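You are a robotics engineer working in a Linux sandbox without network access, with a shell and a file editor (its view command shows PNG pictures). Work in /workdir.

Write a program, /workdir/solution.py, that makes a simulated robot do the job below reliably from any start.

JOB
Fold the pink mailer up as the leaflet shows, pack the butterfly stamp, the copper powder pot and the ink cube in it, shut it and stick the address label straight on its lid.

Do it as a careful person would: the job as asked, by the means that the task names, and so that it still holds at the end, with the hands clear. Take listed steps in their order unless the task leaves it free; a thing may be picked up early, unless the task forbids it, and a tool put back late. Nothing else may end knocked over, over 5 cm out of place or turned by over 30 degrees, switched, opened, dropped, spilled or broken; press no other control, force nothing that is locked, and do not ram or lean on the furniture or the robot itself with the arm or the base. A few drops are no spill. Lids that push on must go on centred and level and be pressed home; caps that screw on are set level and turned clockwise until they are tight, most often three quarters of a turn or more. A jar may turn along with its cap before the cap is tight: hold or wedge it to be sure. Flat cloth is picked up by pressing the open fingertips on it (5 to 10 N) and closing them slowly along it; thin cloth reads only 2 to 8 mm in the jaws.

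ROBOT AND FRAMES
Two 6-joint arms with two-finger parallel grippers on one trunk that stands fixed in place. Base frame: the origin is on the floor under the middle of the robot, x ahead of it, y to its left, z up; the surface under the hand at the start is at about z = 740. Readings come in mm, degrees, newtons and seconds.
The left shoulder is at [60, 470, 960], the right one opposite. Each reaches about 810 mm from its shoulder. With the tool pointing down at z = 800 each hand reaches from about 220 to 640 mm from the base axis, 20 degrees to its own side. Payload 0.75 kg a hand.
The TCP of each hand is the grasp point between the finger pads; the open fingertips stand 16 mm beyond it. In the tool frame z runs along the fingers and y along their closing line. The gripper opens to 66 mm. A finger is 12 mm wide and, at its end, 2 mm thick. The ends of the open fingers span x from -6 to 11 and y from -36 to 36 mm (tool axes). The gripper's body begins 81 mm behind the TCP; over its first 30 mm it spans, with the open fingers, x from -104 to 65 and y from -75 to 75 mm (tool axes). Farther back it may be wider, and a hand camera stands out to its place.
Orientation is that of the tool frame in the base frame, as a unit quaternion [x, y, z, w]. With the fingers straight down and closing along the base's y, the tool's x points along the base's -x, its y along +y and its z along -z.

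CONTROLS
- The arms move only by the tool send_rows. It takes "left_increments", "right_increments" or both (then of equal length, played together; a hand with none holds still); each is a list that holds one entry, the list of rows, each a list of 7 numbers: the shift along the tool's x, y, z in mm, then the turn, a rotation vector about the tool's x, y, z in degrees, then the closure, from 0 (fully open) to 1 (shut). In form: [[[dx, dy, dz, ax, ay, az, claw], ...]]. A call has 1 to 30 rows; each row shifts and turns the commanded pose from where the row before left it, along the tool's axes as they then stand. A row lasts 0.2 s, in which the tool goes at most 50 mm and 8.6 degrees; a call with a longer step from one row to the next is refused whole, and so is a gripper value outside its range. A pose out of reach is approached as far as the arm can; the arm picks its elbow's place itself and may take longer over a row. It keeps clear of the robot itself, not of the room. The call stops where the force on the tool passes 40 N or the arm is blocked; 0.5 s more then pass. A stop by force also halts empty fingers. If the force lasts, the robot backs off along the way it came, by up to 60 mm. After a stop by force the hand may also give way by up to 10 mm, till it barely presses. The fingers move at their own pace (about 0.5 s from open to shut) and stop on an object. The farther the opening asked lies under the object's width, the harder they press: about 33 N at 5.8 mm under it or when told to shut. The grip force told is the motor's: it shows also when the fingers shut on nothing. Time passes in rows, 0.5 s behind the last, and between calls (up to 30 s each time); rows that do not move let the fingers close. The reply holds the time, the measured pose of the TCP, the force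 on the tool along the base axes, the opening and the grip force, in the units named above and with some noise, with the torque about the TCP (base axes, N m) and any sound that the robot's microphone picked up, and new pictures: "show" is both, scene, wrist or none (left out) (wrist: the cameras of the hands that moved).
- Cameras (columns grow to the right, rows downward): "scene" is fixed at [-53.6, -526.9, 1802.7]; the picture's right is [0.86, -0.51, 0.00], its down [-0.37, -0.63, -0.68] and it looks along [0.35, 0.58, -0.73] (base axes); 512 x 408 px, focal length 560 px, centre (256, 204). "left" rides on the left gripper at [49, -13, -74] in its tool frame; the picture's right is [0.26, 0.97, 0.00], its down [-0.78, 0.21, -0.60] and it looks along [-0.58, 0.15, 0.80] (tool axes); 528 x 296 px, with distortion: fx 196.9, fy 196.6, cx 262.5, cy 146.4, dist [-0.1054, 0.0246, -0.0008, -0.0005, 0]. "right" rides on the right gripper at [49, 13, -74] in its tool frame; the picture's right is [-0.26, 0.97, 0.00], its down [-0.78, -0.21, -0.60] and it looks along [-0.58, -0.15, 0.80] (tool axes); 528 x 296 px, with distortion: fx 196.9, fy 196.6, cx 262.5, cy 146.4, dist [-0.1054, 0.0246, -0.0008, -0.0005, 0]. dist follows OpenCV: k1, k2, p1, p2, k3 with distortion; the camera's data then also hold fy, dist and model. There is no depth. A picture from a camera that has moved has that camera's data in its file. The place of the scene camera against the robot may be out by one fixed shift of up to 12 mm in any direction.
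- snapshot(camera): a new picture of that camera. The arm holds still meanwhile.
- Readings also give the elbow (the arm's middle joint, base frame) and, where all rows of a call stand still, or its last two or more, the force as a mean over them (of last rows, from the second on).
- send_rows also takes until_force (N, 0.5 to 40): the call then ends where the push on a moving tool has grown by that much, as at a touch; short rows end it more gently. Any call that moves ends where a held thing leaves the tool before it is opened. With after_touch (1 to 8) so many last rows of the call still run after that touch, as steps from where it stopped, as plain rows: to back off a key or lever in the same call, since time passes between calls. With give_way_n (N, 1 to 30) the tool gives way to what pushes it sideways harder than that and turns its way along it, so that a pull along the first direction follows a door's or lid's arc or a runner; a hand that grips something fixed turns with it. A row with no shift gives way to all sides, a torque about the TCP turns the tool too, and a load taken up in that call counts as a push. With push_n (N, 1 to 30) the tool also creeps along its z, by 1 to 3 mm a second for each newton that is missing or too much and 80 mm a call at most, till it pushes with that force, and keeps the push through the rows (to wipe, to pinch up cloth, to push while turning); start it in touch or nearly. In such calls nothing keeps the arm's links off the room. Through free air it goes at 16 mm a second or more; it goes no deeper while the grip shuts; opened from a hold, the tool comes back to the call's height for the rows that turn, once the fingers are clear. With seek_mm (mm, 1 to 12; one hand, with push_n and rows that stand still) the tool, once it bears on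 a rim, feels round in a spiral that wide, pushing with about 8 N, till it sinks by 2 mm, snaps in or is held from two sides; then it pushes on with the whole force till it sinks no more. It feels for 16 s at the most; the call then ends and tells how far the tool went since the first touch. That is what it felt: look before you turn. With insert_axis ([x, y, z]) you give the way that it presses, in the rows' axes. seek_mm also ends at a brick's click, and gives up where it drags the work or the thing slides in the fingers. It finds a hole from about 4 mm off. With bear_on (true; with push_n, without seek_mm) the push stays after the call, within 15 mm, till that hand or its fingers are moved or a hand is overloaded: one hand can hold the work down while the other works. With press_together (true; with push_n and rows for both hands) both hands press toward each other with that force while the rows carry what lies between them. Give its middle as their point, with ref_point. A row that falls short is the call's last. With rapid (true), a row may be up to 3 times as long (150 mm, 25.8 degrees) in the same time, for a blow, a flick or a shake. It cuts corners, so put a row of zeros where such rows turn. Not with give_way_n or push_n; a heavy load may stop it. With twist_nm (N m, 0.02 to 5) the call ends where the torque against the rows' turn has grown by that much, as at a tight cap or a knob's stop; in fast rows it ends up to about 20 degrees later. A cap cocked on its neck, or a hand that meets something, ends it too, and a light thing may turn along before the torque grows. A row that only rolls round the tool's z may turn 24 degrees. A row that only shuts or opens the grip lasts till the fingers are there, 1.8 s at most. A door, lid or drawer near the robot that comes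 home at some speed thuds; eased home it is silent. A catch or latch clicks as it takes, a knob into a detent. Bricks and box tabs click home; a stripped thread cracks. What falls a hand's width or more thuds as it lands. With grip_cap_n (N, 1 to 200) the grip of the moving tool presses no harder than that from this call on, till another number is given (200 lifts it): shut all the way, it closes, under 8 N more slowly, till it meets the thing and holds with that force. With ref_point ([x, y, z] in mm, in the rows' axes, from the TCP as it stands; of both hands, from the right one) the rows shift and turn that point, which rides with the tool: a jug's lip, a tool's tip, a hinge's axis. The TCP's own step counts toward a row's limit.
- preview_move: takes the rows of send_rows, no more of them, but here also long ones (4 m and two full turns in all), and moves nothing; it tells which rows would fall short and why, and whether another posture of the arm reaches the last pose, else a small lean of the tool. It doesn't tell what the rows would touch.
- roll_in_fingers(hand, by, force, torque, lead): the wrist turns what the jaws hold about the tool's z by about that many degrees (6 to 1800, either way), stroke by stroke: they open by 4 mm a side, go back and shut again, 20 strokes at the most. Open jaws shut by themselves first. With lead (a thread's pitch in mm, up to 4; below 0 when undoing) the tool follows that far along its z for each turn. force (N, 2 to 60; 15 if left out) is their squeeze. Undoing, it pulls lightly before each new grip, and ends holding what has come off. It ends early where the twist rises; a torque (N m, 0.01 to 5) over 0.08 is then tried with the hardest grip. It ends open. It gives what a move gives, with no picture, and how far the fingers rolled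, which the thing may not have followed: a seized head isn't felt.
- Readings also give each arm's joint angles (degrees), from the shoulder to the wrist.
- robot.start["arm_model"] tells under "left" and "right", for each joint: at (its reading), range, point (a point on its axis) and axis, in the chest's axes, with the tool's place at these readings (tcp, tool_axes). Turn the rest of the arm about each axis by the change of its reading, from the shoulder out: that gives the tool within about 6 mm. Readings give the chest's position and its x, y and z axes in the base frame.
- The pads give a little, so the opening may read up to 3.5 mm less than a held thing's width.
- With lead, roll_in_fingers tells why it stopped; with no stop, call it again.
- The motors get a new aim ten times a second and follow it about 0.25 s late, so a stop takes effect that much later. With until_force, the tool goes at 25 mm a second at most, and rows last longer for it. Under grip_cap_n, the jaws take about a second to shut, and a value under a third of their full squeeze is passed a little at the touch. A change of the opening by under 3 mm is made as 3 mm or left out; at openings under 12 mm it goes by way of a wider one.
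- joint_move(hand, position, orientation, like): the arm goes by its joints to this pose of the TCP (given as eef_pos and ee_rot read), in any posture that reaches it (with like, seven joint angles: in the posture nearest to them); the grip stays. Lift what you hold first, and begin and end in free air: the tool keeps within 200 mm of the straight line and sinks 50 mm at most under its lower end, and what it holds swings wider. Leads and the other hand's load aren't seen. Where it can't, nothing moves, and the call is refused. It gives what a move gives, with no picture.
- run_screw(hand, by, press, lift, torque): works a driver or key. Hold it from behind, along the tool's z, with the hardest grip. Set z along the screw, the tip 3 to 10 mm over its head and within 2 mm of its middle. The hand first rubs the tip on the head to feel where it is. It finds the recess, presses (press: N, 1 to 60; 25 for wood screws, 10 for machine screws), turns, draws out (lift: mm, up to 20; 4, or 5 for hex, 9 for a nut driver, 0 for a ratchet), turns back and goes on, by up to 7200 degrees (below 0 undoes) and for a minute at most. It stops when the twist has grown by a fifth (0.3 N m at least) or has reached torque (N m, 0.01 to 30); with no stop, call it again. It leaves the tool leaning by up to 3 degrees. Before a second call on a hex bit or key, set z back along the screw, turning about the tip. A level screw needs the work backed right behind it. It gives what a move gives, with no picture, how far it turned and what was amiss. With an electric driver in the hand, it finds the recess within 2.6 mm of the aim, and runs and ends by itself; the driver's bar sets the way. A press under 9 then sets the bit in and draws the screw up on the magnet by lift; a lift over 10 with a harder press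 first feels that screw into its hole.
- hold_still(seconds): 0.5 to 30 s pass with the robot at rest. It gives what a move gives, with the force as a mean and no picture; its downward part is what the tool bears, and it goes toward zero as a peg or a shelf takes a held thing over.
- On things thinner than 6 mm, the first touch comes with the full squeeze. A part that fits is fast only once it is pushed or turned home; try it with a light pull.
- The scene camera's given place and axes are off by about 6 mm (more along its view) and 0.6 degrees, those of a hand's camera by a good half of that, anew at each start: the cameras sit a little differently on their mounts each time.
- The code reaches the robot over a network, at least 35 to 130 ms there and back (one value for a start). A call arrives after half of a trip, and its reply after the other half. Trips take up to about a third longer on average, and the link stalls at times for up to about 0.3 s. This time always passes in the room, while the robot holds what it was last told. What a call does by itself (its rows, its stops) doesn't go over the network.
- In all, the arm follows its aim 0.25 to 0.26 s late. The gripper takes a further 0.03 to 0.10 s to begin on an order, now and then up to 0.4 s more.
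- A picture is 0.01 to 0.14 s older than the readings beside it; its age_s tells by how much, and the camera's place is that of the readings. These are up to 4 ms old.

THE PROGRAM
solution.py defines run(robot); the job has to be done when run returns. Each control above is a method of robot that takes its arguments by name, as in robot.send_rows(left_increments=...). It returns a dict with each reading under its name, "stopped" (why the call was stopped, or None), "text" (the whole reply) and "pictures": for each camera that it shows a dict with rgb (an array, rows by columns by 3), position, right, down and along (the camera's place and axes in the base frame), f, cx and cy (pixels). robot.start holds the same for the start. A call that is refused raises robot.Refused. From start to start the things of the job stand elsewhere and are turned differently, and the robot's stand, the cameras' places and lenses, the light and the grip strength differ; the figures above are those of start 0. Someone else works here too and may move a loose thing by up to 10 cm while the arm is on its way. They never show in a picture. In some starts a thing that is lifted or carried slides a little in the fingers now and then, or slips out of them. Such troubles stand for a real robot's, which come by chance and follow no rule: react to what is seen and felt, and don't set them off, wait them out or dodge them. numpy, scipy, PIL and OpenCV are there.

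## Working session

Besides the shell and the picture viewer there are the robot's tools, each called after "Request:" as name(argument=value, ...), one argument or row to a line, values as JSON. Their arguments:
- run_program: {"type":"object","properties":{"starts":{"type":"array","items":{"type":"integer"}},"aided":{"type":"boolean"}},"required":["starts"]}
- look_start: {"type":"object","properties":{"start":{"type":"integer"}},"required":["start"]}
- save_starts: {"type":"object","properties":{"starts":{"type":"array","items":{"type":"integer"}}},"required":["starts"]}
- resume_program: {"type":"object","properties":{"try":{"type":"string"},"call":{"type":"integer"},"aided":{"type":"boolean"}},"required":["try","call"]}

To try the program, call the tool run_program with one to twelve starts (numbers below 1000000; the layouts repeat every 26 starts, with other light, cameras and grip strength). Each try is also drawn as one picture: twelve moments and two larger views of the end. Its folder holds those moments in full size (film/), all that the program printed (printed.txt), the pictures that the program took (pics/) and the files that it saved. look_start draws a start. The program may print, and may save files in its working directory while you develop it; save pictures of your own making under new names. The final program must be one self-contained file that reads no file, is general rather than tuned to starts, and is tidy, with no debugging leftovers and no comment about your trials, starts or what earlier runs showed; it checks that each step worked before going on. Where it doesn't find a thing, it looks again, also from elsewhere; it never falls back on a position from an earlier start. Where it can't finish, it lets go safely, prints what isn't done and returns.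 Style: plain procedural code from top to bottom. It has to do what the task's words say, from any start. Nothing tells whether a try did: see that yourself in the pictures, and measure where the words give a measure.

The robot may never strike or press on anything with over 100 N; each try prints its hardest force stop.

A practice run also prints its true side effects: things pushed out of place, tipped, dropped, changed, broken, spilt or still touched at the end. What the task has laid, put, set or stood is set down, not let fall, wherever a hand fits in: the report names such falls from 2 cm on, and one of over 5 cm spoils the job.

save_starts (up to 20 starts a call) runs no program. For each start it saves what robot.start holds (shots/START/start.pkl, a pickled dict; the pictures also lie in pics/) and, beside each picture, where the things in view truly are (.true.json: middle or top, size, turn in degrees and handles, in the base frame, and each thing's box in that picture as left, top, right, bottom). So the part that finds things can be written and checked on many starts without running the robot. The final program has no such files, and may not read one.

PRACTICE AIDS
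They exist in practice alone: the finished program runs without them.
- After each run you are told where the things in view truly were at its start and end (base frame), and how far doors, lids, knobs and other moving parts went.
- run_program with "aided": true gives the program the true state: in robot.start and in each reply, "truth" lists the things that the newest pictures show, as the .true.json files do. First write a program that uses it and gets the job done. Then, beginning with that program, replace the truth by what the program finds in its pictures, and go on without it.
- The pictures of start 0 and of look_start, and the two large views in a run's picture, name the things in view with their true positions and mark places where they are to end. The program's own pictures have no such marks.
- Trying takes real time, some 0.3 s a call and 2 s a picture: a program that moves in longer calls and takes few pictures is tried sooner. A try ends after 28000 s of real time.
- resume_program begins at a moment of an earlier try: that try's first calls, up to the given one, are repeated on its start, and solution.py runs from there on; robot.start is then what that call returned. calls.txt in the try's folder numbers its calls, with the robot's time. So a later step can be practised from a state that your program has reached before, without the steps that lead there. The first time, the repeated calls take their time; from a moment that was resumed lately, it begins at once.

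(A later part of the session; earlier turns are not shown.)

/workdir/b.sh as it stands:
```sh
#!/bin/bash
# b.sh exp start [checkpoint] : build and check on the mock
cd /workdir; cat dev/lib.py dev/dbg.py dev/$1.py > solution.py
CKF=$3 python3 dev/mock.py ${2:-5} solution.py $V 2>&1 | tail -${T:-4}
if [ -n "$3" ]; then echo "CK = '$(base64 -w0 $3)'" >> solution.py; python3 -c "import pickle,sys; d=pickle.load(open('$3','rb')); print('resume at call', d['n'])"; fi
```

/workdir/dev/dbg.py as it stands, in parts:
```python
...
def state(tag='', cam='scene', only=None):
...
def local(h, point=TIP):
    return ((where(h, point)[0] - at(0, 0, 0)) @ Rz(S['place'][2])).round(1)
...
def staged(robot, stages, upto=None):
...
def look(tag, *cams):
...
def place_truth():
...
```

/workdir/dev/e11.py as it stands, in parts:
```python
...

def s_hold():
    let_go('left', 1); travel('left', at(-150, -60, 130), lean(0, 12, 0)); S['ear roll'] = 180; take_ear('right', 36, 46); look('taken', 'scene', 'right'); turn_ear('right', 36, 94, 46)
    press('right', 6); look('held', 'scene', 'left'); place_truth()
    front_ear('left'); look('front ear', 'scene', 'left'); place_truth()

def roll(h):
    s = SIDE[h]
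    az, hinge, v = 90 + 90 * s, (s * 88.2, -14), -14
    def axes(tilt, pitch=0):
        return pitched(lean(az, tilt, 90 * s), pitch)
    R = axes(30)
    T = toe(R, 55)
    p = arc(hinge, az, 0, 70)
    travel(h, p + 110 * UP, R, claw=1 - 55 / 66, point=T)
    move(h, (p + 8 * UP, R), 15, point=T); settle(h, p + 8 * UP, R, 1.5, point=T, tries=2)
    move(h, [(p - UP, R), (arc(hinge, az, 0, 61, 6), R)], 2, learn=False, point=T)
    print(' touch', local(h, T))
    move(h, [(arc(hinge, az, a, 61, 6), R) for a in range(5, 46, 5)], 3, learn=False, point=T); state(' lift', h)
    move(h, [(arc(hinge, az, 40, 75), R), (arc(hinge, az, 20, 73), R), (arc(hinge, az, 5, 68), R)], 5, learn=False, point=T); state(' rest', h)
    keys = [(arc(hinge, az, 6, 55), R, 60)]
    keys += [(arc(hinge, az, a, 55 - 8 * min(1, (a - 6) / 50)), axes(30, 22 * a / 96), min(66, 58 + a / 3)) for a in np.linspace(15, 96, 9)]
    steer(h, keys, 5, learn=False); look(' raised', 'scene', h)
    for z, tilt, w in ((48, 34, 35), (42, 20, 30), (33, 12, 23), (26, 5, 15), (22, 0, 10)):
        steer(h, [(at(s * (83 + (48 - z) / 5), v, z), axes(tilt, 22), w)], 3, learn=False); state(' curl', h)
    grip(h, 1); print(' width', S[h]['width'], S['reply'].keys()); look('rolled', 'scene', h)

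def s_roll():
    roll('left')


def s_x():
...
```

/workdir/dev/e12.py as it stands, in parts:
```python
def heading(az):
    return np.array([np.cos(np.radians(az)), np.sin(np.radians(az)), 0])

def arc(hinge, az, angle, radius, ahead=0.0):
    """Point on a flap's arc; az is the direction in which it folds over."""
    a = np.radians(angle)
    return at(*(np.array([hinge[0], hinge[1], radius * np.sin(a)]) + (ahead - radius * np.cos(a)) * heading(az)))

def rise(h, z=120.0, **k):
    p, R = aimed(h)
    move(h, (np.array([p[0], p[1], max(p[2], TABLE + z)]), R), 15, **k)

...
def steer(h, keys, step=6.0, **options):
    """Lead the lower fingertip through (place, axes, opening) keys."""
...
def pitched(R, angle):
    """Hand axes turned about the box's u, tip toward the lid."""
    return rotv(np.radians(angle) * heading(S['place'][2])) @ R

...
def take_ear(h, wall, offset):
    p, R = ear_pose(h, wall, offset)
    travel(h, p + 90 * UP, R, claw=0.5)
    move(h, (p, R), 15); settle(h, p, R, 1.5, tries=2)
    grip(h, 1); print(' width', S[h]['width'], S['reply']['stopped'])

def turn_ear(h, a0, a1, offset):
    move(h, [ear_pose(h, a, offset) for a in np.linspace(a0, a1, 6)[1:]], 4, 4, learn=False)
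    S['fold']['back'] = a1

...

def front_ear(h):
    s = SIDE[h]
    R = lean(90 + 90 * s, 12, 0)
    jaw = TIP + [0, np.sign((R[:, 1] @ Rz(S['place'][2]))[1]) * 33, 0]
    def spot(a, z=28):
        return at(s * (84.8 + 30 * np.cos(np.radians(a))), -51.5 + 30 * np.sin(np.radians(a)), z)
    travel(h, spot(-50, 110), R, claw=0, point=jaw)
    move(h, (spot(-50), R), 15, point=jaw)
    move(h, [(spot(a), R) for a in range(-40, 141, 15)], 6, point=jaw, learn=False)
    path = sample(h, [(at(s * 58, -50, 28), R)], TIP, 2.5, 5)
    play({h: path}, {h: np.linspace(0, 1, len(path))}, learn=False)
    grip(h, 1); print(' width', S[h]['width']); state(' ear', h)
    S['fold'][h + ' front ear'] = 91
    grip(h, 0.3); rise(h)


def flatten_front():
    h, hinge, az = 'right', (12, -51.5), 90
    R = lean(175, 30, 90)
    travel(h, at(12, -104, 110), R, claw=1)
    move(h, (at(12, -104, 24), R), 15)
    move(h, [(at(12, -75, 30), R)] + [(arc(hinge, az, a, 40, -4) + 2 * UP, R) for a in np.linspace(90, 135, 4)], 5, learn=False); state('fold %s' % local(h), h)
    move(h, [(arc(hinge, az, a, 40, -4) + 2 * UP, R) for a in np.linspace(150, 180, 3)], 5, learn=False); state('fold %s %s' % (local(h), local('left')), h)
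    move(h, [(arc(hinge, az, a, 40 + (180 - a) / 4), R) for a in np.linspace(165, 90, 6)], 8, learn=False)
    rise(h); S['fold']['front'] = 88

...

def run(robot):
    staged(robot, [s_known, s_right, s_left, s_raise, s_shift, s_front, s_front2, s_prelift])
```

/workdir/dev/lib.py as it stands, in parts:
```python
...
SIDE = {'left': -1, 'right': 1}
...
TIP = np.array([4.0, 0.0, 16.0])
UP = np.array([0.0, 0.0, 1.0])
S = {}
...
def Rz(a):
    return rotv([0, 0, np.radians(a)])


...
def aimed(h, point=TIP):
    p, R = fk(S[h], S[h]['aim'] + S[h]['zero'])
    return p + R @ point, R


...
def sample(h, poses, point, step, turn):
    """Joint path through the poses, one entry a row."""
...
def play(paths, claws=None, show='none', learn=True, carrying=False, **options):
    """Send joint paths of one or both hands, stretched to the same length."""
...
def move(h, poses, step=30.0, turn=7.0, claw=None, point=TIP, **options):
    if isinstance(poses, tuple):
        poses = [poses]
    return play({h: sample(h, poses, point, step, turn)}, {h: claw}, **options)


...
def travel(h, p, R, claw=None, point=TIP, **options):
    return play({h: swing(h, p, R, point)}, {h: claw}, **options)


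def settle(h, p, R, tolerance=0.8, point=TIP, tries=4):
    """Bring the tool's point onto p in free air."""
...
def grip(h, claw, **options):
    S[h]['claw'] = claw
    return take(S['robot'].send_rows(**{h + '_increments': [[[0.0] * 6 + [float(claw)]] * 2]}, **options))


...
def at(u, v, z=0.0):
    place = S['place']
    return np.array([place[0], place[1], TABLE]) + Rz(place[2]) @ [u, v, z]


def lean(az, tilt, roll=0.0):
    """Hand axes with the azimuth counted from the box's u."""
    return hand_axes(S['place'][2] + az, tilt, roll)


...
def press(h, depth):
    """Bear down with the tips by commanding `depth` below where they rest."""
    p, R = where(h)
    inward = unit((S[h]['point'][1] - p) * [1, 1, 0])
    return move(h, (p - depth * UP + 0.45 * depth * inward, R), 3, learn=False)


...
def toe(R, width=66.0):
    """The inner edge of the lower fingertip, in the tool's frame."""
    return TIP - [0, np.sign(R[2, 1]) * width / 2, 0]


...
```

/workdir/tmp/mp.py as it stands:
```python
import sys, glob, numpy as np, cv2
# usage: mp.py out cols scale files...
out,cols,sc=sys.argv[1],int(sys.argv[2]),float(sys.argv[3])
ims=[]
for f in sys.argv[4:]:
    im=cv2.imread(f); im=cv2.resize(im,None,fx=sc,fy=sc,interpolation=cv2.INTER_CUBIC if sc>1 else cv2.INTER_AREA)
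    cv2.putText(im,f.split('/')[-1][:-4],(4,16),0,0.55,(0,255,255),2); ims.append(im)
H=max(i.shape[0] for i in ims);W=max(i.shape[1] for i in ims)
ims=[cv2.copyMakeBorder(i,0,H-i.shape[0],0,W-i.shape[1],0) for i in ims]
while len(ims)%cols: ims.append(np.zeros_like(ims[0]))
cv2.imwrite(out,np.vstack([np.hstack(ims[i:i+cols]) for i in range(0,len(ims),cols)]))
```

Request:
resume_program(
  try="027_start5",
  call=124,
  aided=true,
)

```text
start 5: the program crashed; ended at 310 s after 27 calls; force stops 1, the hardest at 41 N; side effects: kit box is still touched; kit box right front ear is still touched; picture: runs/029_start5/film.png
truly, at the start (base frame, mm): pink mailer middle [389.0, 17.0, 741.0], turned -90.0 degrees; butterfly stamp middle [602.0, 315.0, 752.0], turned -46.0 degrees; pink mailer inside top [393.0, 17.0, 743.0], turned -90.0 degrees; copper powder pot middle [434.0, 269.0, 758.0], turned 44.0 degrees; ink cube middle [339.0, 267.0, 750.0], turned 86.0 degrees; address label middle [443.0, -284.0, 815.0], turned -119.0 degrees; pink mailer left inner wall middle [388.0, 190.0, 741.0], turned to 0.0 degrees (shut 90.0, open 0.0); pink mailer left wall top middle [388.0, 161.0, 741.0], turned to -0.0 degrees (shut 90.0, open 0.0); pink mailer left outer wall middle [388.0, 132.0, 741.0], turned to -0.0 degrees (shut 90.0, open 0.0); pink mailer left back ear middle [465.0, 124.0, 741.0], turned to 0.0 degrees (shut 90.0, open 0.0); pink mailer left front ear middle [312.0, 123.0, 741.0], turned to -0.0 degrees (shut 90.0, open 0.0); pink mailer front wall middle [311.0, 16.0, 741.0], turned to 0.0 degrees (shut 90.0, open 0.0); pink mailer right front ear middle [313.0, -91.0, 741.0], turned to -0.0 degrees (shut 90.0, open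 0.0); pink mailer left lid wing middle [543.0, 114.0, 741.0], turned to 0.0 degrees (shut 90.0, open 0.0); pink mailer right outer wall middle [390.0, -98.0, 741.0], turned to -0.0 degrees (shut 90.0, open 0.0); pink mailer right wall top middle [390.0, -128.0, 741.0], turned to -0.0 degrees (shut 90.0, open 0.0)
truly, at the end (base frame, mm): pink mailer middle [366.0, -8.0, 741.0], turned -75.0 degrees; butterfly stamp middle [602.0, 315.0, 752.0], turned -46.0 degrees; pink mailer inside top [370.0, -7.0, 743.0], turned -75.0 degrees; copper powder pot middle [439.0, 278.0, 758.0], turned 45.0 degrees; ink cube middle [339.0, 267.0, 750.0], turned 86.0 degrees; address label middle [443.0, -284.0, 815.0], turned -119.0 degrees; pink mailer back wall middle [437.0, 11.0, 757.0], turned to 35.1 degrees (shut 90.0, open 0.0); pink mailer right front ear middle [335.0, -124.0, 768.0], turned to -30.9 degrees (shut 90.0, open 0.0); pink mailer front wall middle [319.0, -21.0, 768.0], turned to 95.6 degrees (shut 90.0, open 0.0); pink mailer left back ear middle [402.0, 89.0, 774.0], turned to 89.7 degrees (shut 90.0, open 0.0); pink mailer left outer wall middle [337.0, 103.0, 742.0], turned to 0.4 degrees (shut 90.0, open 0.0); pink mailer right back ear middle [446.0, -75.0, 774.0], turned to 88.5 degrees (shut 90.0, open 0.0); pink mailer right inner wall middle [404.0, -149.0, 769.0], turned to 83.4 degrees (shut 90.0, open 0.0); pink mailer right outer wall middle [396.0, -119.0, 742.0], turned to 0.9 degrees (shut 90.0, open 0.0); pink mailer lid middle [498.0, 27.0, 800.0], turned to -0.3 degrees (shut 90.0, open 0.0); pink mailer right wall top middle [404.0, -148.0, 743.0], turned to 9.8 degrees (shut 90.0, open 0.0)
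truly, parts that move: pink mailer left inner wall turns from 90 (shut) to 0 (open) degrees: 0 at the start, 0 to 83.5 on the way, 83.5 at the end; pink mailer left wall top turns from 90 (shut) to 0 (open) degrees: -0 at the start, -0 to 9.8 on the way, 9.7 at the end; pink mailer left outer wall turns from 90 (shut) to 0 (open) degrees: -0 at the start, -0 to 1.1 on the way, 0.4 at the end; pink mailer left back ear turns from 90 (shut) to 0 (open) degrees: 0 at the start, 0 to 89.7 on the way, 89.7 at the end; pink mailer left front ear turns from 90 (shut) to 0 (open) degrees: -0 at the start, -47 to -0 on the way, -33.6 at the end; pink mailer front wall turns from 90 (shut) to 0 (open) degrees: 0 at the start, 0 to 153 on the way, 95.6 at the end; pink mailer right front ear turns from 90 (shut) to 0 (open) degrees: -0 at the start, -47 to 0.8 on the way, -30.9 at the end; pink mailer left lid wing turns from 90 (shut) to 0 (open) degrees: 0 at the start, 0 to 0 on the way, 0 at the end
[286s] pinned [363.0, -10.0, 741.0] y-75.0 t0 B=35 Lbe=90 F=68 Rbe=88 Rfe=1 Lfe=-1 Ltop=10
[294s] fold [ 10.2 -33.1  29.6] [363.0, -10.0, 741.0] y-75.0 t0 F=134 B=35 Lbe=90 Rbe=88 Lfe=-1 Ltop=10
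[297s] fold [  2.2 -19.6  21.5] [-5.2 35.8  4.9] [366.0, -8.0, 741.0] y-75.0 t0 F=153 B=35 Lbe=90 Rfe=-47 Rbe=88 Lfe=-47 Rout=1 Ltop=10
[302s] front [366.0, -8.0, 741.0] y-75.0 t0 B=35 Lbe=90 F=84 Rbe=88 Lfe=-34 Rfe=-34 Rout=1 Ltop=10 Lin=84
STOP stopped in row 5 (right hand): the force on the tool passed its limit at 41 N (the readings are from after the stop); the commanded pose is now the measured one
Traceback (most recent call last):
  File "solution.py", line 833, in run
    staged(robot, [s_known, s_right, s_left, s_raise, s_shift, s_front, s_front2, s_prelift])
    ~~~~~~^^^^^^^^^^^^^^^^^^^^^^^^^^^^^^^^^^^^^^^^^^^^^^^^^^^^^^^^^^^^^^^^^^^^^^^^^^^^^^^^^^^
  File "solution.py", line 612, in staged
    f()
    ~^^
  File "solution.py", line 815, in s_front2
    front_ear('right'); look('ear', 'scene', 'right'); place_truth()
    ~~~~~~~~~^^^^^^^^^
  File "solution.py", line 792, in front_ear
    move(h, [(spot(a), R) for a in range(-40, 141, 15)], 6, point=jaw, learn=False)
    ~~~~^^^^^^^^^^^^^^^^^^^^^^^^^^^^^^^^^^^^^^^^^^^^^^^^^^^^^^^^^^^^^^^^^^^^^^^^^^^
  File "solution.py", line 235, in move
    return play({h: sample(h, poses, point, step, turn)}, {h: claw}, **options)
  File "solution.py", line 217, in play
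    raise Failed(reply['stopped'])
<run_path>.Failed: stopped in row 5 (right hand): the force on the tool passed its limit at 41 N (the readings are from after the stop); the commanded pose is now the measured one
```

```bash
cd /workdir && ls runs/029_start5/pics runs/029_start5/film | grep png | tr '\n' ' '; P=runs/029_start5/pics; python3 tmp/mp.py tmp/m.png 3 1 $(ls $P/*right.png | tail -4) $(ls $P/*scene.png | tail -1) $(ls runs/029_start5/film/*.png | tail -1)
```

```text
00_213s.png 01_225s.png 02_239s.png 03_253s.png 04_268s.png 05_271s.png 06_271s.png 07_286s.png 08_286s.png 09_302s.png 10_302s.png 11_310s.png 159_right.png 164_scene.png 165_left.png 166_right.png 174_scene.png 175_right.png 179_right.png 181_right.png 185_scene.png 186_right.png 
```

View /workdir/tmp/m.png

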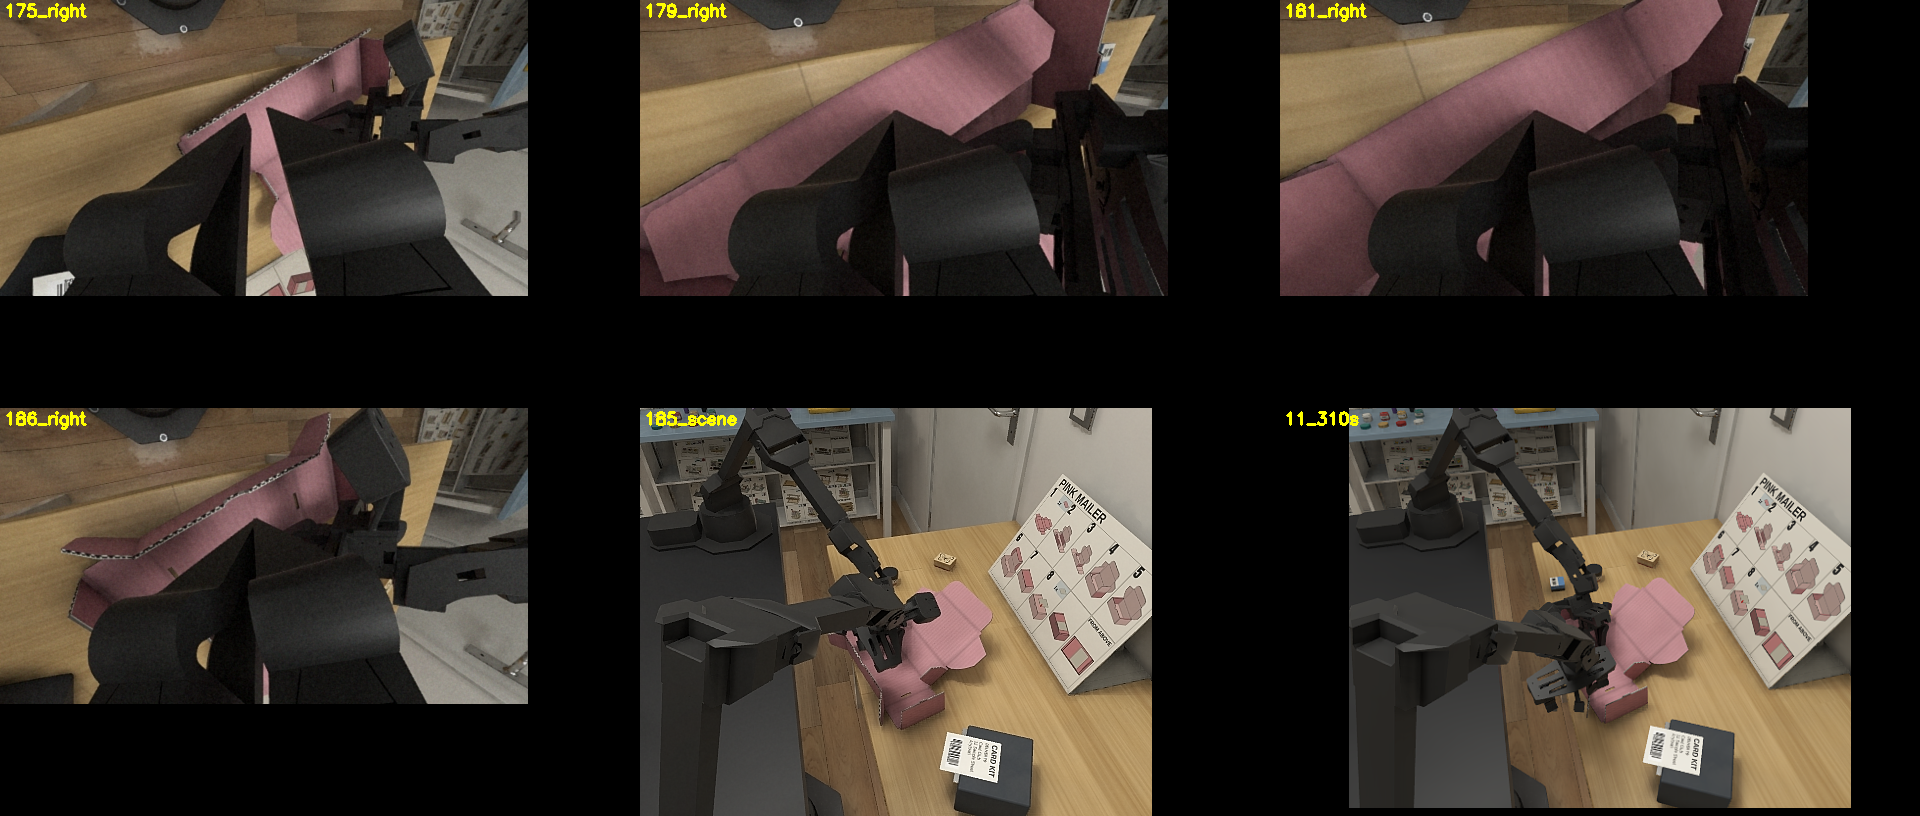

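```bash
cd /workdir
python3 - <<'E'
s=open('dev/e12.py').read()
a=s.index('def front_ear'); b=s.index('def flatten_front')
s=s[:a]+'''def front_ear(h):
    s, w = SIDE[h], 46
    R = lean(90 + 90 * s, 12, 0)
    jaw = TIP + [0, np.sign((R[:, 1] @ Rz(S['place'][2]))[1]) * w / 2, 0]
    def spot(a, z=28):
        return at(s * (84.8 + 30 * np.cos(np.radians(a))), -51.5 + 30 * np.sin(np.radians(a)), z)
    travel(h, at(s * 112, -102, 110), R, claw=1 - w / 66, point=jaw)
    move(h, (at(s * 112, -102, 28), R), 15, point=jaw)
    move(h, [(spot(a), R) for a in range(-25, 141, 15)], 6, point=jaw, learn=False); state(' swept', h)
    path = sample(h, [(at(s * 56, -51, 28), R)], TIP, 2, 5)
    play({h: path}, {h: np.linspace(1 - w / 66, 1, len(path))}, learn=False)
    grip(h, 1); print(' width', S[h]['width']); state(' ear', h)
    S['fold'][h + ' front ear'] = 91
    grip(h, 0.5); rise(h)

'''+s[b:]
s=s.replace("""; place_truth()
    front_ear('right'); look('ear'""","""; place_truth()

def s_ear():
    front_ear('right'); look('ear'""").replace("s_front2, s_prelift]","s_front2, s_ear, s_prelift]")
open('dev/e12.py','w').write(s)
E
T=30 ./b.sh e12 5 runs/027_start5/ck_s_front.pkl
```

```text
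CLOSE 1 right {'other': 12} ['travel', 's_front2']
CLOSE 11 right {'front': -2} ['move', 'flatten_front', 's_front2']
CLOSE 23 right {'feeder': 2} ['move', 'prelift', 's_prelift']
CLOSE 24 right {'feeder': 2} ['move', 'prelift', 's_prelift']
calls 26 pics 15 t 334
resume at call 124
```

Request:
resume_program(
  try="027_start5",
  call=124,
  aided=true,
)

```text
start 5: the program ran to its end; ended at 340 s after 42 calls; force stops 0; side effects: kit box is still touched; picture: runs/030_start5/film.png
truly, at the start (base frame, mm): pink mailer middle [389.0, 17.0, 741.0], turned -90.0 degrees; butterfly stamp middle [602.0, 315.0, 752.0], turned -46.0 degrees; pink mailer inside top [393.0, 17.0, 743.0], turned -90.0 degrees; copper powder pot middle [434.0, 269.0, 758.0], turned 44.0 degrees; ink cube middle [339.0, 267.0, 750.0], turned 86.0 degrees; address label middle [443.0, -284.0, 815.0], turned -119.0 degrees; pink mailer left inner wall middle [388.0, 190.0, 741.0], turned to 0.0 degrees (shut 90.0, open 0.0); pink mailer left wall top middle [388.0, 161.0, 741.0], turned to -0.0 degrees (shut 90.0, open 0.0); pink mailer left outer wall middle [388.0, 132.0, 741.0], turned to -0.0 degrees (shut 90.0, open 0.0); pink mailer left back ear middle [465.0, 124.0, 741.0], turned to 0.0 degrees (shut 90.0, open 0.0); pink mailer left front ear middle [312.0, 123.0, 741.0], turned to -0.0 degrees (shut 90.0, open 0.0); pink mailer front wall middle [311.0, 16.0, 741.0], turned to 0.0 degrees (shut 90.0, open 0.0); pink mailer right front ear middle [313.0, -91.0, 741.0], turned to -0.0 degrees (shut 90.0, open 0.0); pink mailer left lid wing middle [543.0, 114.0, 741.0], turned to 0.0 degrees (shut 90.0, open 0.0); pink mailer right outer wall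 middle [390.0, -98.0, 741.0], turned to -0.0 degrees (shut 90.0, open 0.0); pink mailer right wall top middle [390.0, -128.0, 741.0], turned to -0.0 degrees (shut 90.0, open 0.0)
truly, at the end (base frame, mm): pink mailer middle [370.0, -8.0, 741.0], turned -73.0 degrees; butterfly stamp middle [602.0, 315.0, 752.0], turned -46.0 degrees; pink mailer inside top [374.0, -6.0, 743.0], turned -73.0 degrees; copper powder pot middle [439.0, 278.0, 758.0], turned 45.0 degrees; ink cube middle [339.0, 267.0, 750.0], turned 86.0 degrees; address label middle [443.0, -284.0, 815.0], turned -119.0 degrees; pink mailer right inner wall middle [407.0, -124.0, 796.0], turned to 83.4 degrees (shut 90.0, open 0.0); pink mailer right wall top middle [410.0, -136.0, 774.0], turned to 9.8 degrees (shut 90.0, open 0.0); pink mailer right outer wall middle [403.0, -113.0, 756.0], turned to 33.9 degrees (shut 90.0, open 0.0); pink mailer back wall middle [440.0, 14.0, 757.0], turned to 35.1 degrees (shut 90.0, open 0.0); pink mailer right front ear middle [342.0, -128.0, 764.0], turned to -14.1 degrees (shut 90.0, open 0.0); pink mailer right back ear middle [452.0, -72.0, 774.0], turned to 88.5 degrees (shut 90.0, open 0.0); pink mailer left back ear middle [401.0, 91.0, 774.0], turned to 89.7 degrees (shut 90.0, open 0.0); pink mailer front wall middle [314.0, -25.0, 767.0], turned to 74.7 degrees (shut 90.0, open 0.0); pink mailer left outer wall middle [336.0, 102.0, 742.0], turned to 1.0 degrees (shut 90.0, open 0.0); pink mailer lid middle [500.0, 33.0, 800.0], turned to -0.3 degrees (shut 90.0, open 0.0)
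truly, parts that move: pink mailer left inner wall turns from 90 (shut) to 0 (open) degrees: 0 at the start, 0 to 83.5 on the way, 83.5 at the end; pink mailer left wall top turns from 90 (shut) to 0 (open) degrees: -0 at the start, -0 to 9.8 on the way, 9.7 at the end; pink mailer left outer wall turns from 90 (shut) to 0 (open) degrees: -0 at the start, -0 to 1.1 on the way, 1 at the end; pink mailer left back ear turns from 90 (shut) to 0 (open) degrees: 0 at the start, 0 to 89.7 on the way, 89.7 at the end; pink mailer left front ear turns from 90 (shut) to 0 (open) degrees: -0 at the start, -48.8 to -0 on the way, -33 at the end; pink mailer front wall turns from 90 (shut) to 0 (open) degrees: 0 at the start, 0 to 153.6 on the way, 74.7 at the end; pink mailer right front ear turns from 90 (shut) to 0 (open) degrees: -0 at the start, -48.8 to 0.8 on the way, -14.1 at the end; pink mailer left lid wing turns from 90 (shut) to 0 (open) degrees: 0 at the start, 0 to 0 on the way, 0 at the end
[285s] pinned [363.0, -10.0, 741.0] y-75.0 t0 B=35 Lbe=90 F=68 Rbe=88 Rfe=1 Lfe=-1 Ltop=10 Lin=84
[294s] fold [  9.1 -31.4  30.6] [363.0, -10.0, 741.0] y-75.0 t0 F=134 B=35 Lbe=90 Rbe=88 Lfe=-1 Ltop=10
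[296s] fold [  1.5 -18.8  21.5] [-6.6 33.8  4.6] [366.0, -9.0, 741.0] y-75.0 t0 F=154 B=35 Lbe=90 Rfe=-49 Lfe=-49 Rbe=88 Rout=1 Ltop=10
[302s] front [366.0, -9.0, 741.0] y-75.0 t0 B=35 Lbe=90 F=84 Rbe=88 Lfe=-33 Ltop=10 Rfe=-33 Lin=84 Rout=1
== s_front2 done, call 148
[313s]  swept [370.0, -8.0, 741.0] y-73.0 t0 B=35 Rfe=-7 F=127 Lbe=90 Lout=1 Rin=83 Rbe=88 Rtop=10 Lfe=-33
 width 0.0
[316s]  ear [370.0, -8.0, 741.0] y-73.0 t0 B=35 Rfe=-7 F=100 Lbe=90 Lout=1 Rbe=88 Rin=83 Rtop=10 Lfe=-33
[321s] ear [370.0, -8.0, 741.0] y-73.0 t0 B=35 Lbe=90 F=84 Lout=1 Rbe=88 Rfe=-7 Lfe=-33 Ltop=10 Lin=84
== s_ear done, call 159
[337s]  lift [105.   -4.1  48.1] [370.0, -8.0, 741.0] y-73.0 t0 Rin=83 Rtop=10 Rout=72 B=35 Rbe=88 Lbe=90 F=75 Rfe=-24 Lout=1 Lfe=-33 Ltop=10
[340s]  rest [370.0, -8.0, 741.0] y-73.0 t0 Rin=83 Rtop=10 Rout=34 B=35 Rfe=-14 Rbe=88 Lbe=90 F=75 Lout=1 Lfe=-33 Ltop=10
== s_prelift done, call 166
```

```bash
cd /workdir
python3 - <<'E'
s=open('dev/e12.py').read()
a=s.index('def front_ear'); b=s.index('def flatten_front')
s=s[:a]+'''def front_ear(h):
    s = SIDE[h]
    def key(a, z=16):
        R = pitched(lean(90 + 90 * s, np.interp(a, (20, 80), (8, 24)), 90 * s), np.interp(a, (0, 90, 150), (18, 0, -12)))
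        return at(s * (84.8 + 33 * np.cos(np.radians(a))), -51.5 + 33 * np.sin(np.radians(a)), z), R
    R = key(0)[1]
    travel(h, at(s * 112, -96, 110), R, claw=1)
    move(h, (at(s * 112, -96, 16), R), 15)
    move(h, [key(a) for a in range(-28, 33, 15)], 5, learn=False); state(' sweep', h)
    move(h, [key(a) for a in range(47, 93, 15)], 5, learn=False); state(' sweep', h)
    move(h, [key(a) for a in range(107, 153, 15)], 5, learn=False); state(' sweep %s' % local(h), h)
    S['fold'][h + ' front ear'] = 91
    move(h, [key(130, 20), key(105, 45), key(85, 70)], 8, learn=False); rise(h)

'''+s[b:]
open('dev/e12.py','w').write(s)
E
T=30 ./b.sh e12 5 runs/030_start5/ck_s_front2.pkl
```

```text
CLOSE 3 right {'right front ear': -1, 'right inner': -4} ['move', 'front_ear', 's_ear']
CLOSE 4 right {'right front ear': 2, 'right inner': -4} ['move', 'front_ear', 's_ear']
CLOSE 6 right {'right front ear': -2} ['move', 'front_ear', 's_ear']
CLOSE 9 right {'feeder': 5} ['move', 'prelift', 's_prelift']
CLOSE 10 right {'feeder': 5} ['move', 'prelift', 's_prelift']
calls 12 pics 7 t 335
resume at call 148
```

Request:
resume_program(
  try="030_start5",
  call=148,
  aided=true,
)

```text
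start 5: the program crashed; ended at 315 s after 7 calls; force stops 1, the hardest at 40 N; side effects: kit box front is still touched; kit box right front ear is still touched; picture: runs/031_start5/film.png
truly, at the start (base frame, mm): pink mailer middle [389.0, 17.0, 741.0], turned -90.0 degrees; butterfly stamp middle [602.0, 315.0, 752.0], turned -46.0 degrees; pink mailer inside top [393.0, 17.0, 743.0], turned -90.0 degrees; copper powder pot middle [434.0, 269.0, 758.0], turned 44.0 degrees; ink cube middle [339.0, 267.0, 750.0], turned 86.0 degrees; address label middle [443.0, -284.0, 815.0], turned -119.0 degrees; pink mailer left inner wall middle [388.0, 190.0, 741.0], turned to 0.0 degrees (shut 90.0, open 0.0); pink mailer left wall top middle [388.0, 161.0, 741.0], turned to -0.0 degrees (shut 90.0, open 0.0); pink mailer left outer wall middle [388.0, 132.0, 741.0], turned to -0.0 degrees (shut 90.0, open 0.0); pink mailer left back ear middle [465.0, 124.0, 741.0], turned to 0.0 degrees (shut 90.0, open 0.0); pink mailer left front ear middle [312.0, 123.0, 741.0], turned to -0.0 degrees (shut 90.0, open 0.0); pink mailer front wall middle [311.0, 16.0, 741.0], turned to 0.0 degrees (shut 90.0, open 0.0); pink mailer right front ear middle [313.0, -91.0, 741.0], turned to -0.0 degrees (shut 90.0, open 0.0); pink mailer left lid wing middle [543.0, 114.0, 741.0], turned to 0.0 degrees (shut 90.0, open 0.0); pink mailer right outer wall middle [390.0, -98.0, 741.0], turned to -0.0 degrees (shut 90.0, open 0.0); pink mailer right wall top middle [390.0, -128.0, 741.0], turned to -0.0 degrees (shut 90.0, open 0.0)
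truly, at the end (base frame, mm): pink mailer middle [383.0, -3.0, 744.0], turned -65.0 degrees; butterfly stamp middle [602.0, 315.0, 752.0], turned -46.0 degrees; copper powder pot middle [439.0, 278.0, 758.0], turned 45.0 degrees; ink cube middle [339.0, 267.0, 750.0], turned 86.0 degrees; address label middle [443.0, -284.0, 815.0], turned -119.0 degrees; pink mailer back wall middle [450.0, 29.0, 759.0], turned to 34.8 degrees (shut 90.0, open 0.0); pink mailer right outer wall middle [432.0, -107.0, 744.0], turned to -7.1 degrees (shut 90.0, open 0.0); pink mailer front wall middle [346.0, -20.0, 768.0], turned to 113.0 degrees (shut 90.0, open 0.0); pink mailer right wall top middle [445.0, -133.0, 742.0], turned to 9.8 degrees (shut 90.0, open 0.0); pink mailer right inner wall middle [447.0, -137.0, 768.0], turned to 83.4 degrees (shut 90.0, open 0.0); pink mailer left outer wall middle [334.0, 101.0, 742.0], turned to 1.6 degrees (shut 90.0, open 0.0); pink mailer right back ear middle [473.0, -54.0, 779.0], turned to 88.5 degrees (shut 90.0, open 0.0); pink mailer left front ear middle [291.0, 69.0, 769.0], turned to -33.1 degrees (shut 90.0, open 0.0); pink mailer lid middle [506.0, 57.0, 803.0], turned to -0.3 degrees (shut 90.0, open 0.0); pink mailer left wall top middle [322.0, 128.0, 742.0], turned to 9.7 degrees (shut 90.0, open 0.0); pink mailer left inner wall middle [321.0, 130.0, 768.0], turned to 83.5 degrees (shut 90.0, open 0.0)
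truly, parts that move: pink mailer left inner wall turns from 90 (shut) to 0 (open) degrees: 0 at the start, 0 to 83.5 on the way, 83.5 at the end; pink mailer left wall top turns from 90 (shut) to 0 (open) degrees: -0 at the start, -0 to 9.8 on the way, 9.7 at the end; pink mailer left outer wall turns from 90 (shut) to 0 (open) degrees: -0 at the start, -0 to 1.6 on the way, 1.6 at the end; pink mailer left back ear turns from 90 (shut) to 0 (open) degrees: 0 at the start, 0 to 90.1 on the way, 90.1 at the end; pink mailer left front ear turns from 90 (shut) to 0 (open) degrees: -0 at the start, -33.1 to -0 on the way, -33.1 at the end; pink mailer front wall turns from 90 (shut) to 0 (open) degrees: 0 at the start, 0 to 153.6 on the way, 113 at the end; pink mailer right front ear turns from 90 (shut) to 0 (open) degrees: -0 at the start, -48.8 to 20.7 on the way, 20.2 at the end; pink mailer left lid wing turns from 90 (shut) to 0 (open) degrees: 0 at the start, 0 to 0 on the way, 0 at the end
[311s]  sweep [369.0, -8.0, 742.0] y-73.0 t0 Rfe=20 B=35 Rout=-2 Rin=83 Rtop=10 F=102 Lbe=90 Rbe=88 Lin=84
[313s]  sweep [382.0, -4.0, 743.0] y-66.0 t1 Rfe=21 B=35 Rout=-5 F=108 Rin=83 Rtop=10 Lbe=90 Lout=1 Rbe=88 Lin=84
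STOP stopped in row 5 (right hand): the force on the tool passed its limit at 40 N (the readings are from after the stop); the commanded pose is now the measured one
Traceback (most recent call last):
  File "solution.py", line 833, in run
    staged(robot, [s_known, s_right, s_left, s_raise, s_shift, s_front, s_front2, s_ear, s_prelift])
    ~~~~~~^^^^^^^^^^^^^^^^^^^^^^^^^^^^^^^^^^^^^^^^^^^^^^^^^^^^^^^^^^^^^^^^^^^^^^^^^^^^^^^^^^^^^^^^^^
  File "solution.py", line 612, in staged
    f()
    ~^^
  File "solution.py", line 815, in s_ear
    front_ear('right'); look('ear', 'scene', 'right'); place_truth()
    ~~~~~~~~~^^^^^^^^^
  File "solution.py", line 794, in front_ear
    move(h, [key(a) for a in range(107, 153, 15)], 5, learn=False); state(' sweep %s' % local(h), h)
    ~~~~^^^^^^^^^^^^^^^^^^^^^^^^^^^^^^^^^^^^^^^^^^^^^^^^^^^^^^^^^^
  File "solution.py", line 235, in move
    return play({h: sample(h, poses, point, step, turn)}, {h: claw}, **options)
  File "solution.py", line 217, in play
    raise Failed(reply['stopped'])
<run_path>.Failed: stopped in row 5 (right hand): the force on the tool passed its limit at 40 N (the readings are from after the stop); the commanded pose is now the measured one
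```

```bash
cd /workdir && python3 - <<'E'
s=open('dev/e12.py').read()
s=s.replace("""def s_ear():
""","""def s_ear():
    travel('right', at(112, -96, 130), lean(180, 15, 90))
    R = lean(0, 28, 90)
    move('left', [(at(-5, 25, 15), R), (at(10, -25, 12), R), (at(10, -41, 10), R)], 8, learn=False); move('left', (at(10, -41, 2), R), 3, learn=False); press('left', 14); look('propped %s' % local('left'), 'scene', 'right')
""")
open('dev/e12.py','w').write(s)
E
T=30 ./b.sh e12 5 runs/030_start5/ck_s_front2.pkl
```

```text
CLOSE 2 left {'front': -11} ['move', 's_ear']
CLOSE 3 left {'front': -14, 'left front ear': -1} ['move', 's_ear']
CLOSE 4 left {'front': -16, 'left front ear': 0} ['move', 'press', 's_ear']
CLOSE 7 right {'right front ear': -2, 'right inner': -4} ['move', 'front_ear', 's_ear']
CLOSE 8 right {'right front ear': 2, 'right inner': -4} ['move', 'front_ear', 's_ear']
CLOSE 10 right {'right front ear': -2} ['move', 'front_ear', 's_ear']
CLOSE 13 right {'feeder': 5} ['move', 'prelift', 's_prelift']
CLOSE 14 right {'feeder': 5} ['move', 'prelift', 's_prelift']
calls 16 pics 9 t 343
resume at call 148
```

Request:
resume_program(
  try="030_start5",
  call=148,
  aided=true,
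)

```text
start 5: the program ran to its end; ended at 346 s after 26 calls; force stops 0; side effects: kit box is still touched; picture: runs/032_start5/film.png
truly, at the start (base frame, mm): pink mailer middle [389.0, 17.0, 741.0], turned -90.0 degrees; butterfly stamp middle [602.0, 315.0, 752.0], turned -46.0 degrees; pink mailer inside top [393.0, 17.0, 743.0], turned -90.0 degrees; copper powder pot middle [434.0, 269.0, 758.0], turned 44.0 degrees; ink cube middle [339.0, 267.0, 750.0], turned 86.0 degrees; address label middle [443.0, -284.0, 815.0], turned -119.0 degrees; pink mailer left inner wall middle [388.0, 190.0, 741.0], turned to 0.0 degrees (shut 90.0, open 0.0); pink mailer left wall top middle [388.0, 161.0, 741.0], turned to -0.0 degrees (shut 90.0, open 0.0); pink mailer left outer wall middle [388.0, 132.0, 741.0], turned to -0.0 degrees (shut 90.0, open 0.0); pink mailer left back ear middle [465.0, 124.0, 741.0], turned to 0.0 degrees (shut 90.0, open 0.0); pink mailer left front ear middle [312.0, 123.0, 741.0], turned to -0.0 degrees (shut 90.0, open 0.0); pink mailer front wall middle [311.0, 16.0, 741.0], turned to 0.0 degrees (shut 90.0, open 0.0); pink mailer right front ear middle [313.0, -91.0, 741.0], turned to -0.0 degrees (shut 90.0, open 0.0); pink mailer left lid wing middle [543.0, 114.0, 741.0], turned to 0.0 degrees (shut 90.0, open 0.0); pink mailer right outer wall middle [390.0, -98.0, 741.0], turned to -0.0 degrees (shut 90.0, open 0.0); pink mailer right wall top middle [390.0, -128.0, 741.0], turned to -0.0 degrees (shut 90.0, open 0.0)
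truly, at the end (base frame, mm): pink mailer middle [355.0, -12.0, 741.0], turned -74.0 degrees; butterfly stamp middle [602.0, 315.0, 752.0], turned -46.0 degrees; pink mailer inside top [359.0, -11.0, 743.0], turned -74.0 degrees; copper powder pot middle [439.0, 278.0, 758.0], turned 45.0 degrees; ink cube middle [339.0, 267.0, 750.0], turned 86.0 degrees; address label middle [443.0, -284.0, 815.0], turned -119.0 degrees; pink mailer right inner wall middle [390.0, -128.0, 796.0], turned to 83.4 degrees (shut 90.0, open 0.0); pink mailer right wall top middle [394.0, -141.0, 774.0], turned to 9.8 degrees (shut 90.0, open 0.0); pink mailer front wall middle [300.0, -28.0, 767.0], turned to 75.9 degrees (shut 90.0, open 0.0); pink mailer right outer wall middle [387.0, -118.0, 757.0], turned to 34.2 degrees (shut 90.0, open 0.0); pink mailer right front ear middle [346.0, -109.0, 771.0], turned to 75.8 degrees (shut 90.0, open 0.0); pink mailer right back ear middle [436.0, -77.0, 774.0], turned to 88.5 degrees (shut 90.0, open 0.0); pink mailer back wall middle [426.0, 9.0, 757.0], turned to 34.8 degrees (shut 90.0, open 0.0); pink mailer left front ear middle [259.0, 68.0, 763.0], turned to -33.1 degrees (shut 90.0, open 0.0); pink mailer left outer wall middle [323.0, 98.0, 742.0], turned to 0.4 degrees (shut 90.0, open 0.0); pink mailer left back ear middle [388.0, 86.0, 774.0], turned to 89.7 degrees (shut 90.0, open 0.0)
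truly, parts that move: pink mailer left inner wall turns from 90 (shut) to 0 (open) degrees: 0 at the start, 0 to 83.5 on the way, 83.5 at the end; pink mailer left wall top turns from 90 (shut) to 0 (open) degrees: -0 at the start, -0 to 9.7 on the way, 9.7 at the end; pink mailer left outer wall turns from 90 (shut) to 0 (open) degrees: -0 at the start, -0 to 0.5 on the way, 0.4 at the end; pink mailer left back ear turns from 90 (shut) to 0 (open) degrees: 0 at the start, 0 to 89.7 on the way, 89.7 at the end; pink mailer left front ear turns from 90 (shut) to 0 (open) degrees: -0 at the start, -33.1 to -0 on the way, -33.1 at the end; pink mailer front wall turns from 90 (shut) to 0 (open) degrees: 0 at the start, 0 to 84.3 on the way, 75.9 at the end; pink mailer right front ear turns from 90 (shut) to 0 (open) degrees: -0 at the start, -33.1 to 147.8 on the way, 75.8 at the end; pink mailer left lid wing turns from 90 (shut) to 0 (open) degrees: 0 at the start, 0 to 0 on the way, 0 at the end
[311s] propped [ 10.5 -42.4   4.3] [355.0, -12.0, 742.0] y-74.0 t0 F=77 Rfe=-30 B=35 Lfe=-33 Rout=1 Rbe=88 Lbe=90 Rin=83 Rtop=10 Ltop=10
[319s]  sweep [355.0, -12.0, 741.0] y-74.0 t0 Rfe=68 F=77 Rout=1 Rin=83 Rtop=10 Rbe=88 B=35 Lfe=-33 Lbe=90
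[321s]  sweep [355.0, -12.0, 741.0] y-74.0 t0 F=77 Rfe=99 Rout=1 Rin=83 Rtop=10 Rbe=88 B=35 Lfe=-33 Lbe=90
[324s]  sweep [ 54.4 -35.4  14.3] [355.0, -12.0, 741.0] y-74.0 t0 F=77 Rfe=148 Rout=1 Rbe=88 Rin=83 Rtop=10 B=35 Lfe=-33 Lbe=90 Ltop=10
[328s] ear [355.0, -12.0, 741.0] y-74.0 t0 F=76 Rfe=76 B=35 Lfe=-33 Rin=83 Rbe=88 Rout=1 Lbe=90 Rtop=10
== s_ear done, call 166
[343s]  lift [104.4  -3.4  48.4] [355.0, -12.0, 741.0] y-74.0 t0 Rin=83 F=76 Rtop=10 Rout=72 Rfe=84 Rbe=88 B=35 Lfe=-33 Lbe=90
[346s]  rest [355.0, -12.0, 741.0] y-74.0 t0 Rin=83 Rtop=10 F=76 Rout=34 Rfe=76 Rbe=88 B=35 Lfe=-33 Lbe=90
== s_prelift done, call 174
```

```bash
cd /workdir
python3 - <<'E'
s=open('dev/e12.py').read()
s=s[:s.index('def run(robot)')]
s+='''
def s_hold():
    S['fold'].update({'right outer': 34, 'front': 76, 'left front ear': -33})
    p, R = aimed('right'); move('right', (p + 15 * heading(S['place'][2]) + 70 * UP, R), 15)
    rise('left'); S['ear roll'] = 180; look(None, 'scene', 'right', 'left'); place_truth()
    take_ear('left', 35, 46); look('taken', 'scene', 'left'); turn_ear('left', 35, 94, 46)
    press('left', 6); look('held', 'scene', 'right'); place_truth()

def roll(h):
    s = SIDE[h]
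    az, hinge, v = 90 + 90 * s, (s * 88.2, -12), -12
    def axes(tilt, pitch=24):
        return pitched(lean(az, tilt, 90 * s), pitch)
    R = axes(25)
    T = toe(R, 66)
    p = arc(hinge, az, 22, 66)
    travel(h, p + 100 * UP, R, claw=0, point=T)
    move(h, (p, R), 15, point=T); settle(h, p, R, 1.5, point=T, tries=2)
    keys = [(arc(hinge, az, a, r), axes(25 + 9 * (a - 25) / 71), 66) for a, r in zip(np.linspace(25, 96, 7), (56, 52, 50, 49, 48, 48, 48))]
    steer(h, keys, 5, learn=False); look(' raised %s' % local(h, T), 'scene', h)
    for z, tilt, w in ((48, 34, 35), (42, 20, 30), (33, 12, 23), (26, 5, 15), (22, 0, 10)):
        steer(h, [(at(s * (83 + (48 - z) / 5), v, z), axes(tilt), w)], 3, learn=False); state(' curl %s' % local(h, toe(axes(5), S[h]['width'])), h)
    grip(h, 1); print(' width', S[h]['width'], S['reply']['text'][-300:]); look('rolled', 'scene', h)

def s_roll():
    roll('right')

def run(robot):
    staged(robot, [s_known, s_right, s_left, s_raise, s_shift, s_front, s_front2, s_ear, s_prelift, s_hold, s_roll])
'''
open('dev/e12.py','w').write(s)
E
T=30 ./b.sh e12 5 runs/032_start5/ck_s_prelift.pkl
```

```text
CLOSE 2 left {'front': 3} ['move', 'rise', 's_hold']
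CLOSE 5 left {'left back ear': -1} ['grip', 'take_ear', 's_hold']
CLOSE 6 left {'platform': 4} ['move', 'turn_ear', 's_hold']
CLOSE 7 left {'platform': 0, 'table': 3} ['move', 'press', 's_hold']
CLOSE 9 right {'right inner': -1} ['move', 'roll', 's_roll']
CLOSE 10 right {'right inner': -4} ['steer', 'roll', 's_roll']
CLOSE 11 right {'right inner': -2} ['steer', 'roll', 's_roll']
CLOSE 12 right {'right inner': -9} ['steer', 'roll', 's_roll']
CLOSE 13 right {'right inner': -14} ['steer', 'roll', 's_roll']
CLOSE 14 right {'tuck': 1, 'right inner': -13} ['steer', 'roll', 's_roll']
CLOSE 15 right {'lid': 2, 'tuck': -1, 'right front ear': 2, 'right inner': -7} ['steer', 'roll', 's_roll']
CLOSE 16 right {'lid': 2, 'tuck': -1, 'right front ear': -1, 'right inner': 0} ['grip', 'roll', 's_roll']
calls 16 pics 16 t 381
resume at call 174
```

```bash
cd /workdir && sed -i "s/take_ear('left', 35, 46); look('taken', 'scene', 'left'); turn_ear('left', 35, 94, 46)/take_ear('left', 35, 53); look('taken', 'scene', 'left'); turn_ear('left', 35, 94, 53)/" dev/e12.py && T=30 ./b.sh e12 5 runs/032_start5/ck_s_prelift.pkl | head -5
```

```text
CLOSE 2 left {'front': 3} ['move', 'rise', 's_hold']
CLOSE 5 left {'left back ear': 0} ['grip', 'take_ear', 's_hold']
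CLOSE 6 left {'platform': 6} ['move', 'turn_ear', 's_hold']
CLOSE 7 left {'platform': 4} ['move', 'press', 's_hold']
CLOSE 9 right {'right inner': -1} ['move', 'roll', 's_roll']Exception ignored on flushing sys.stdout:
BrokenPipeError: [Errno 32] Broken pipe
```

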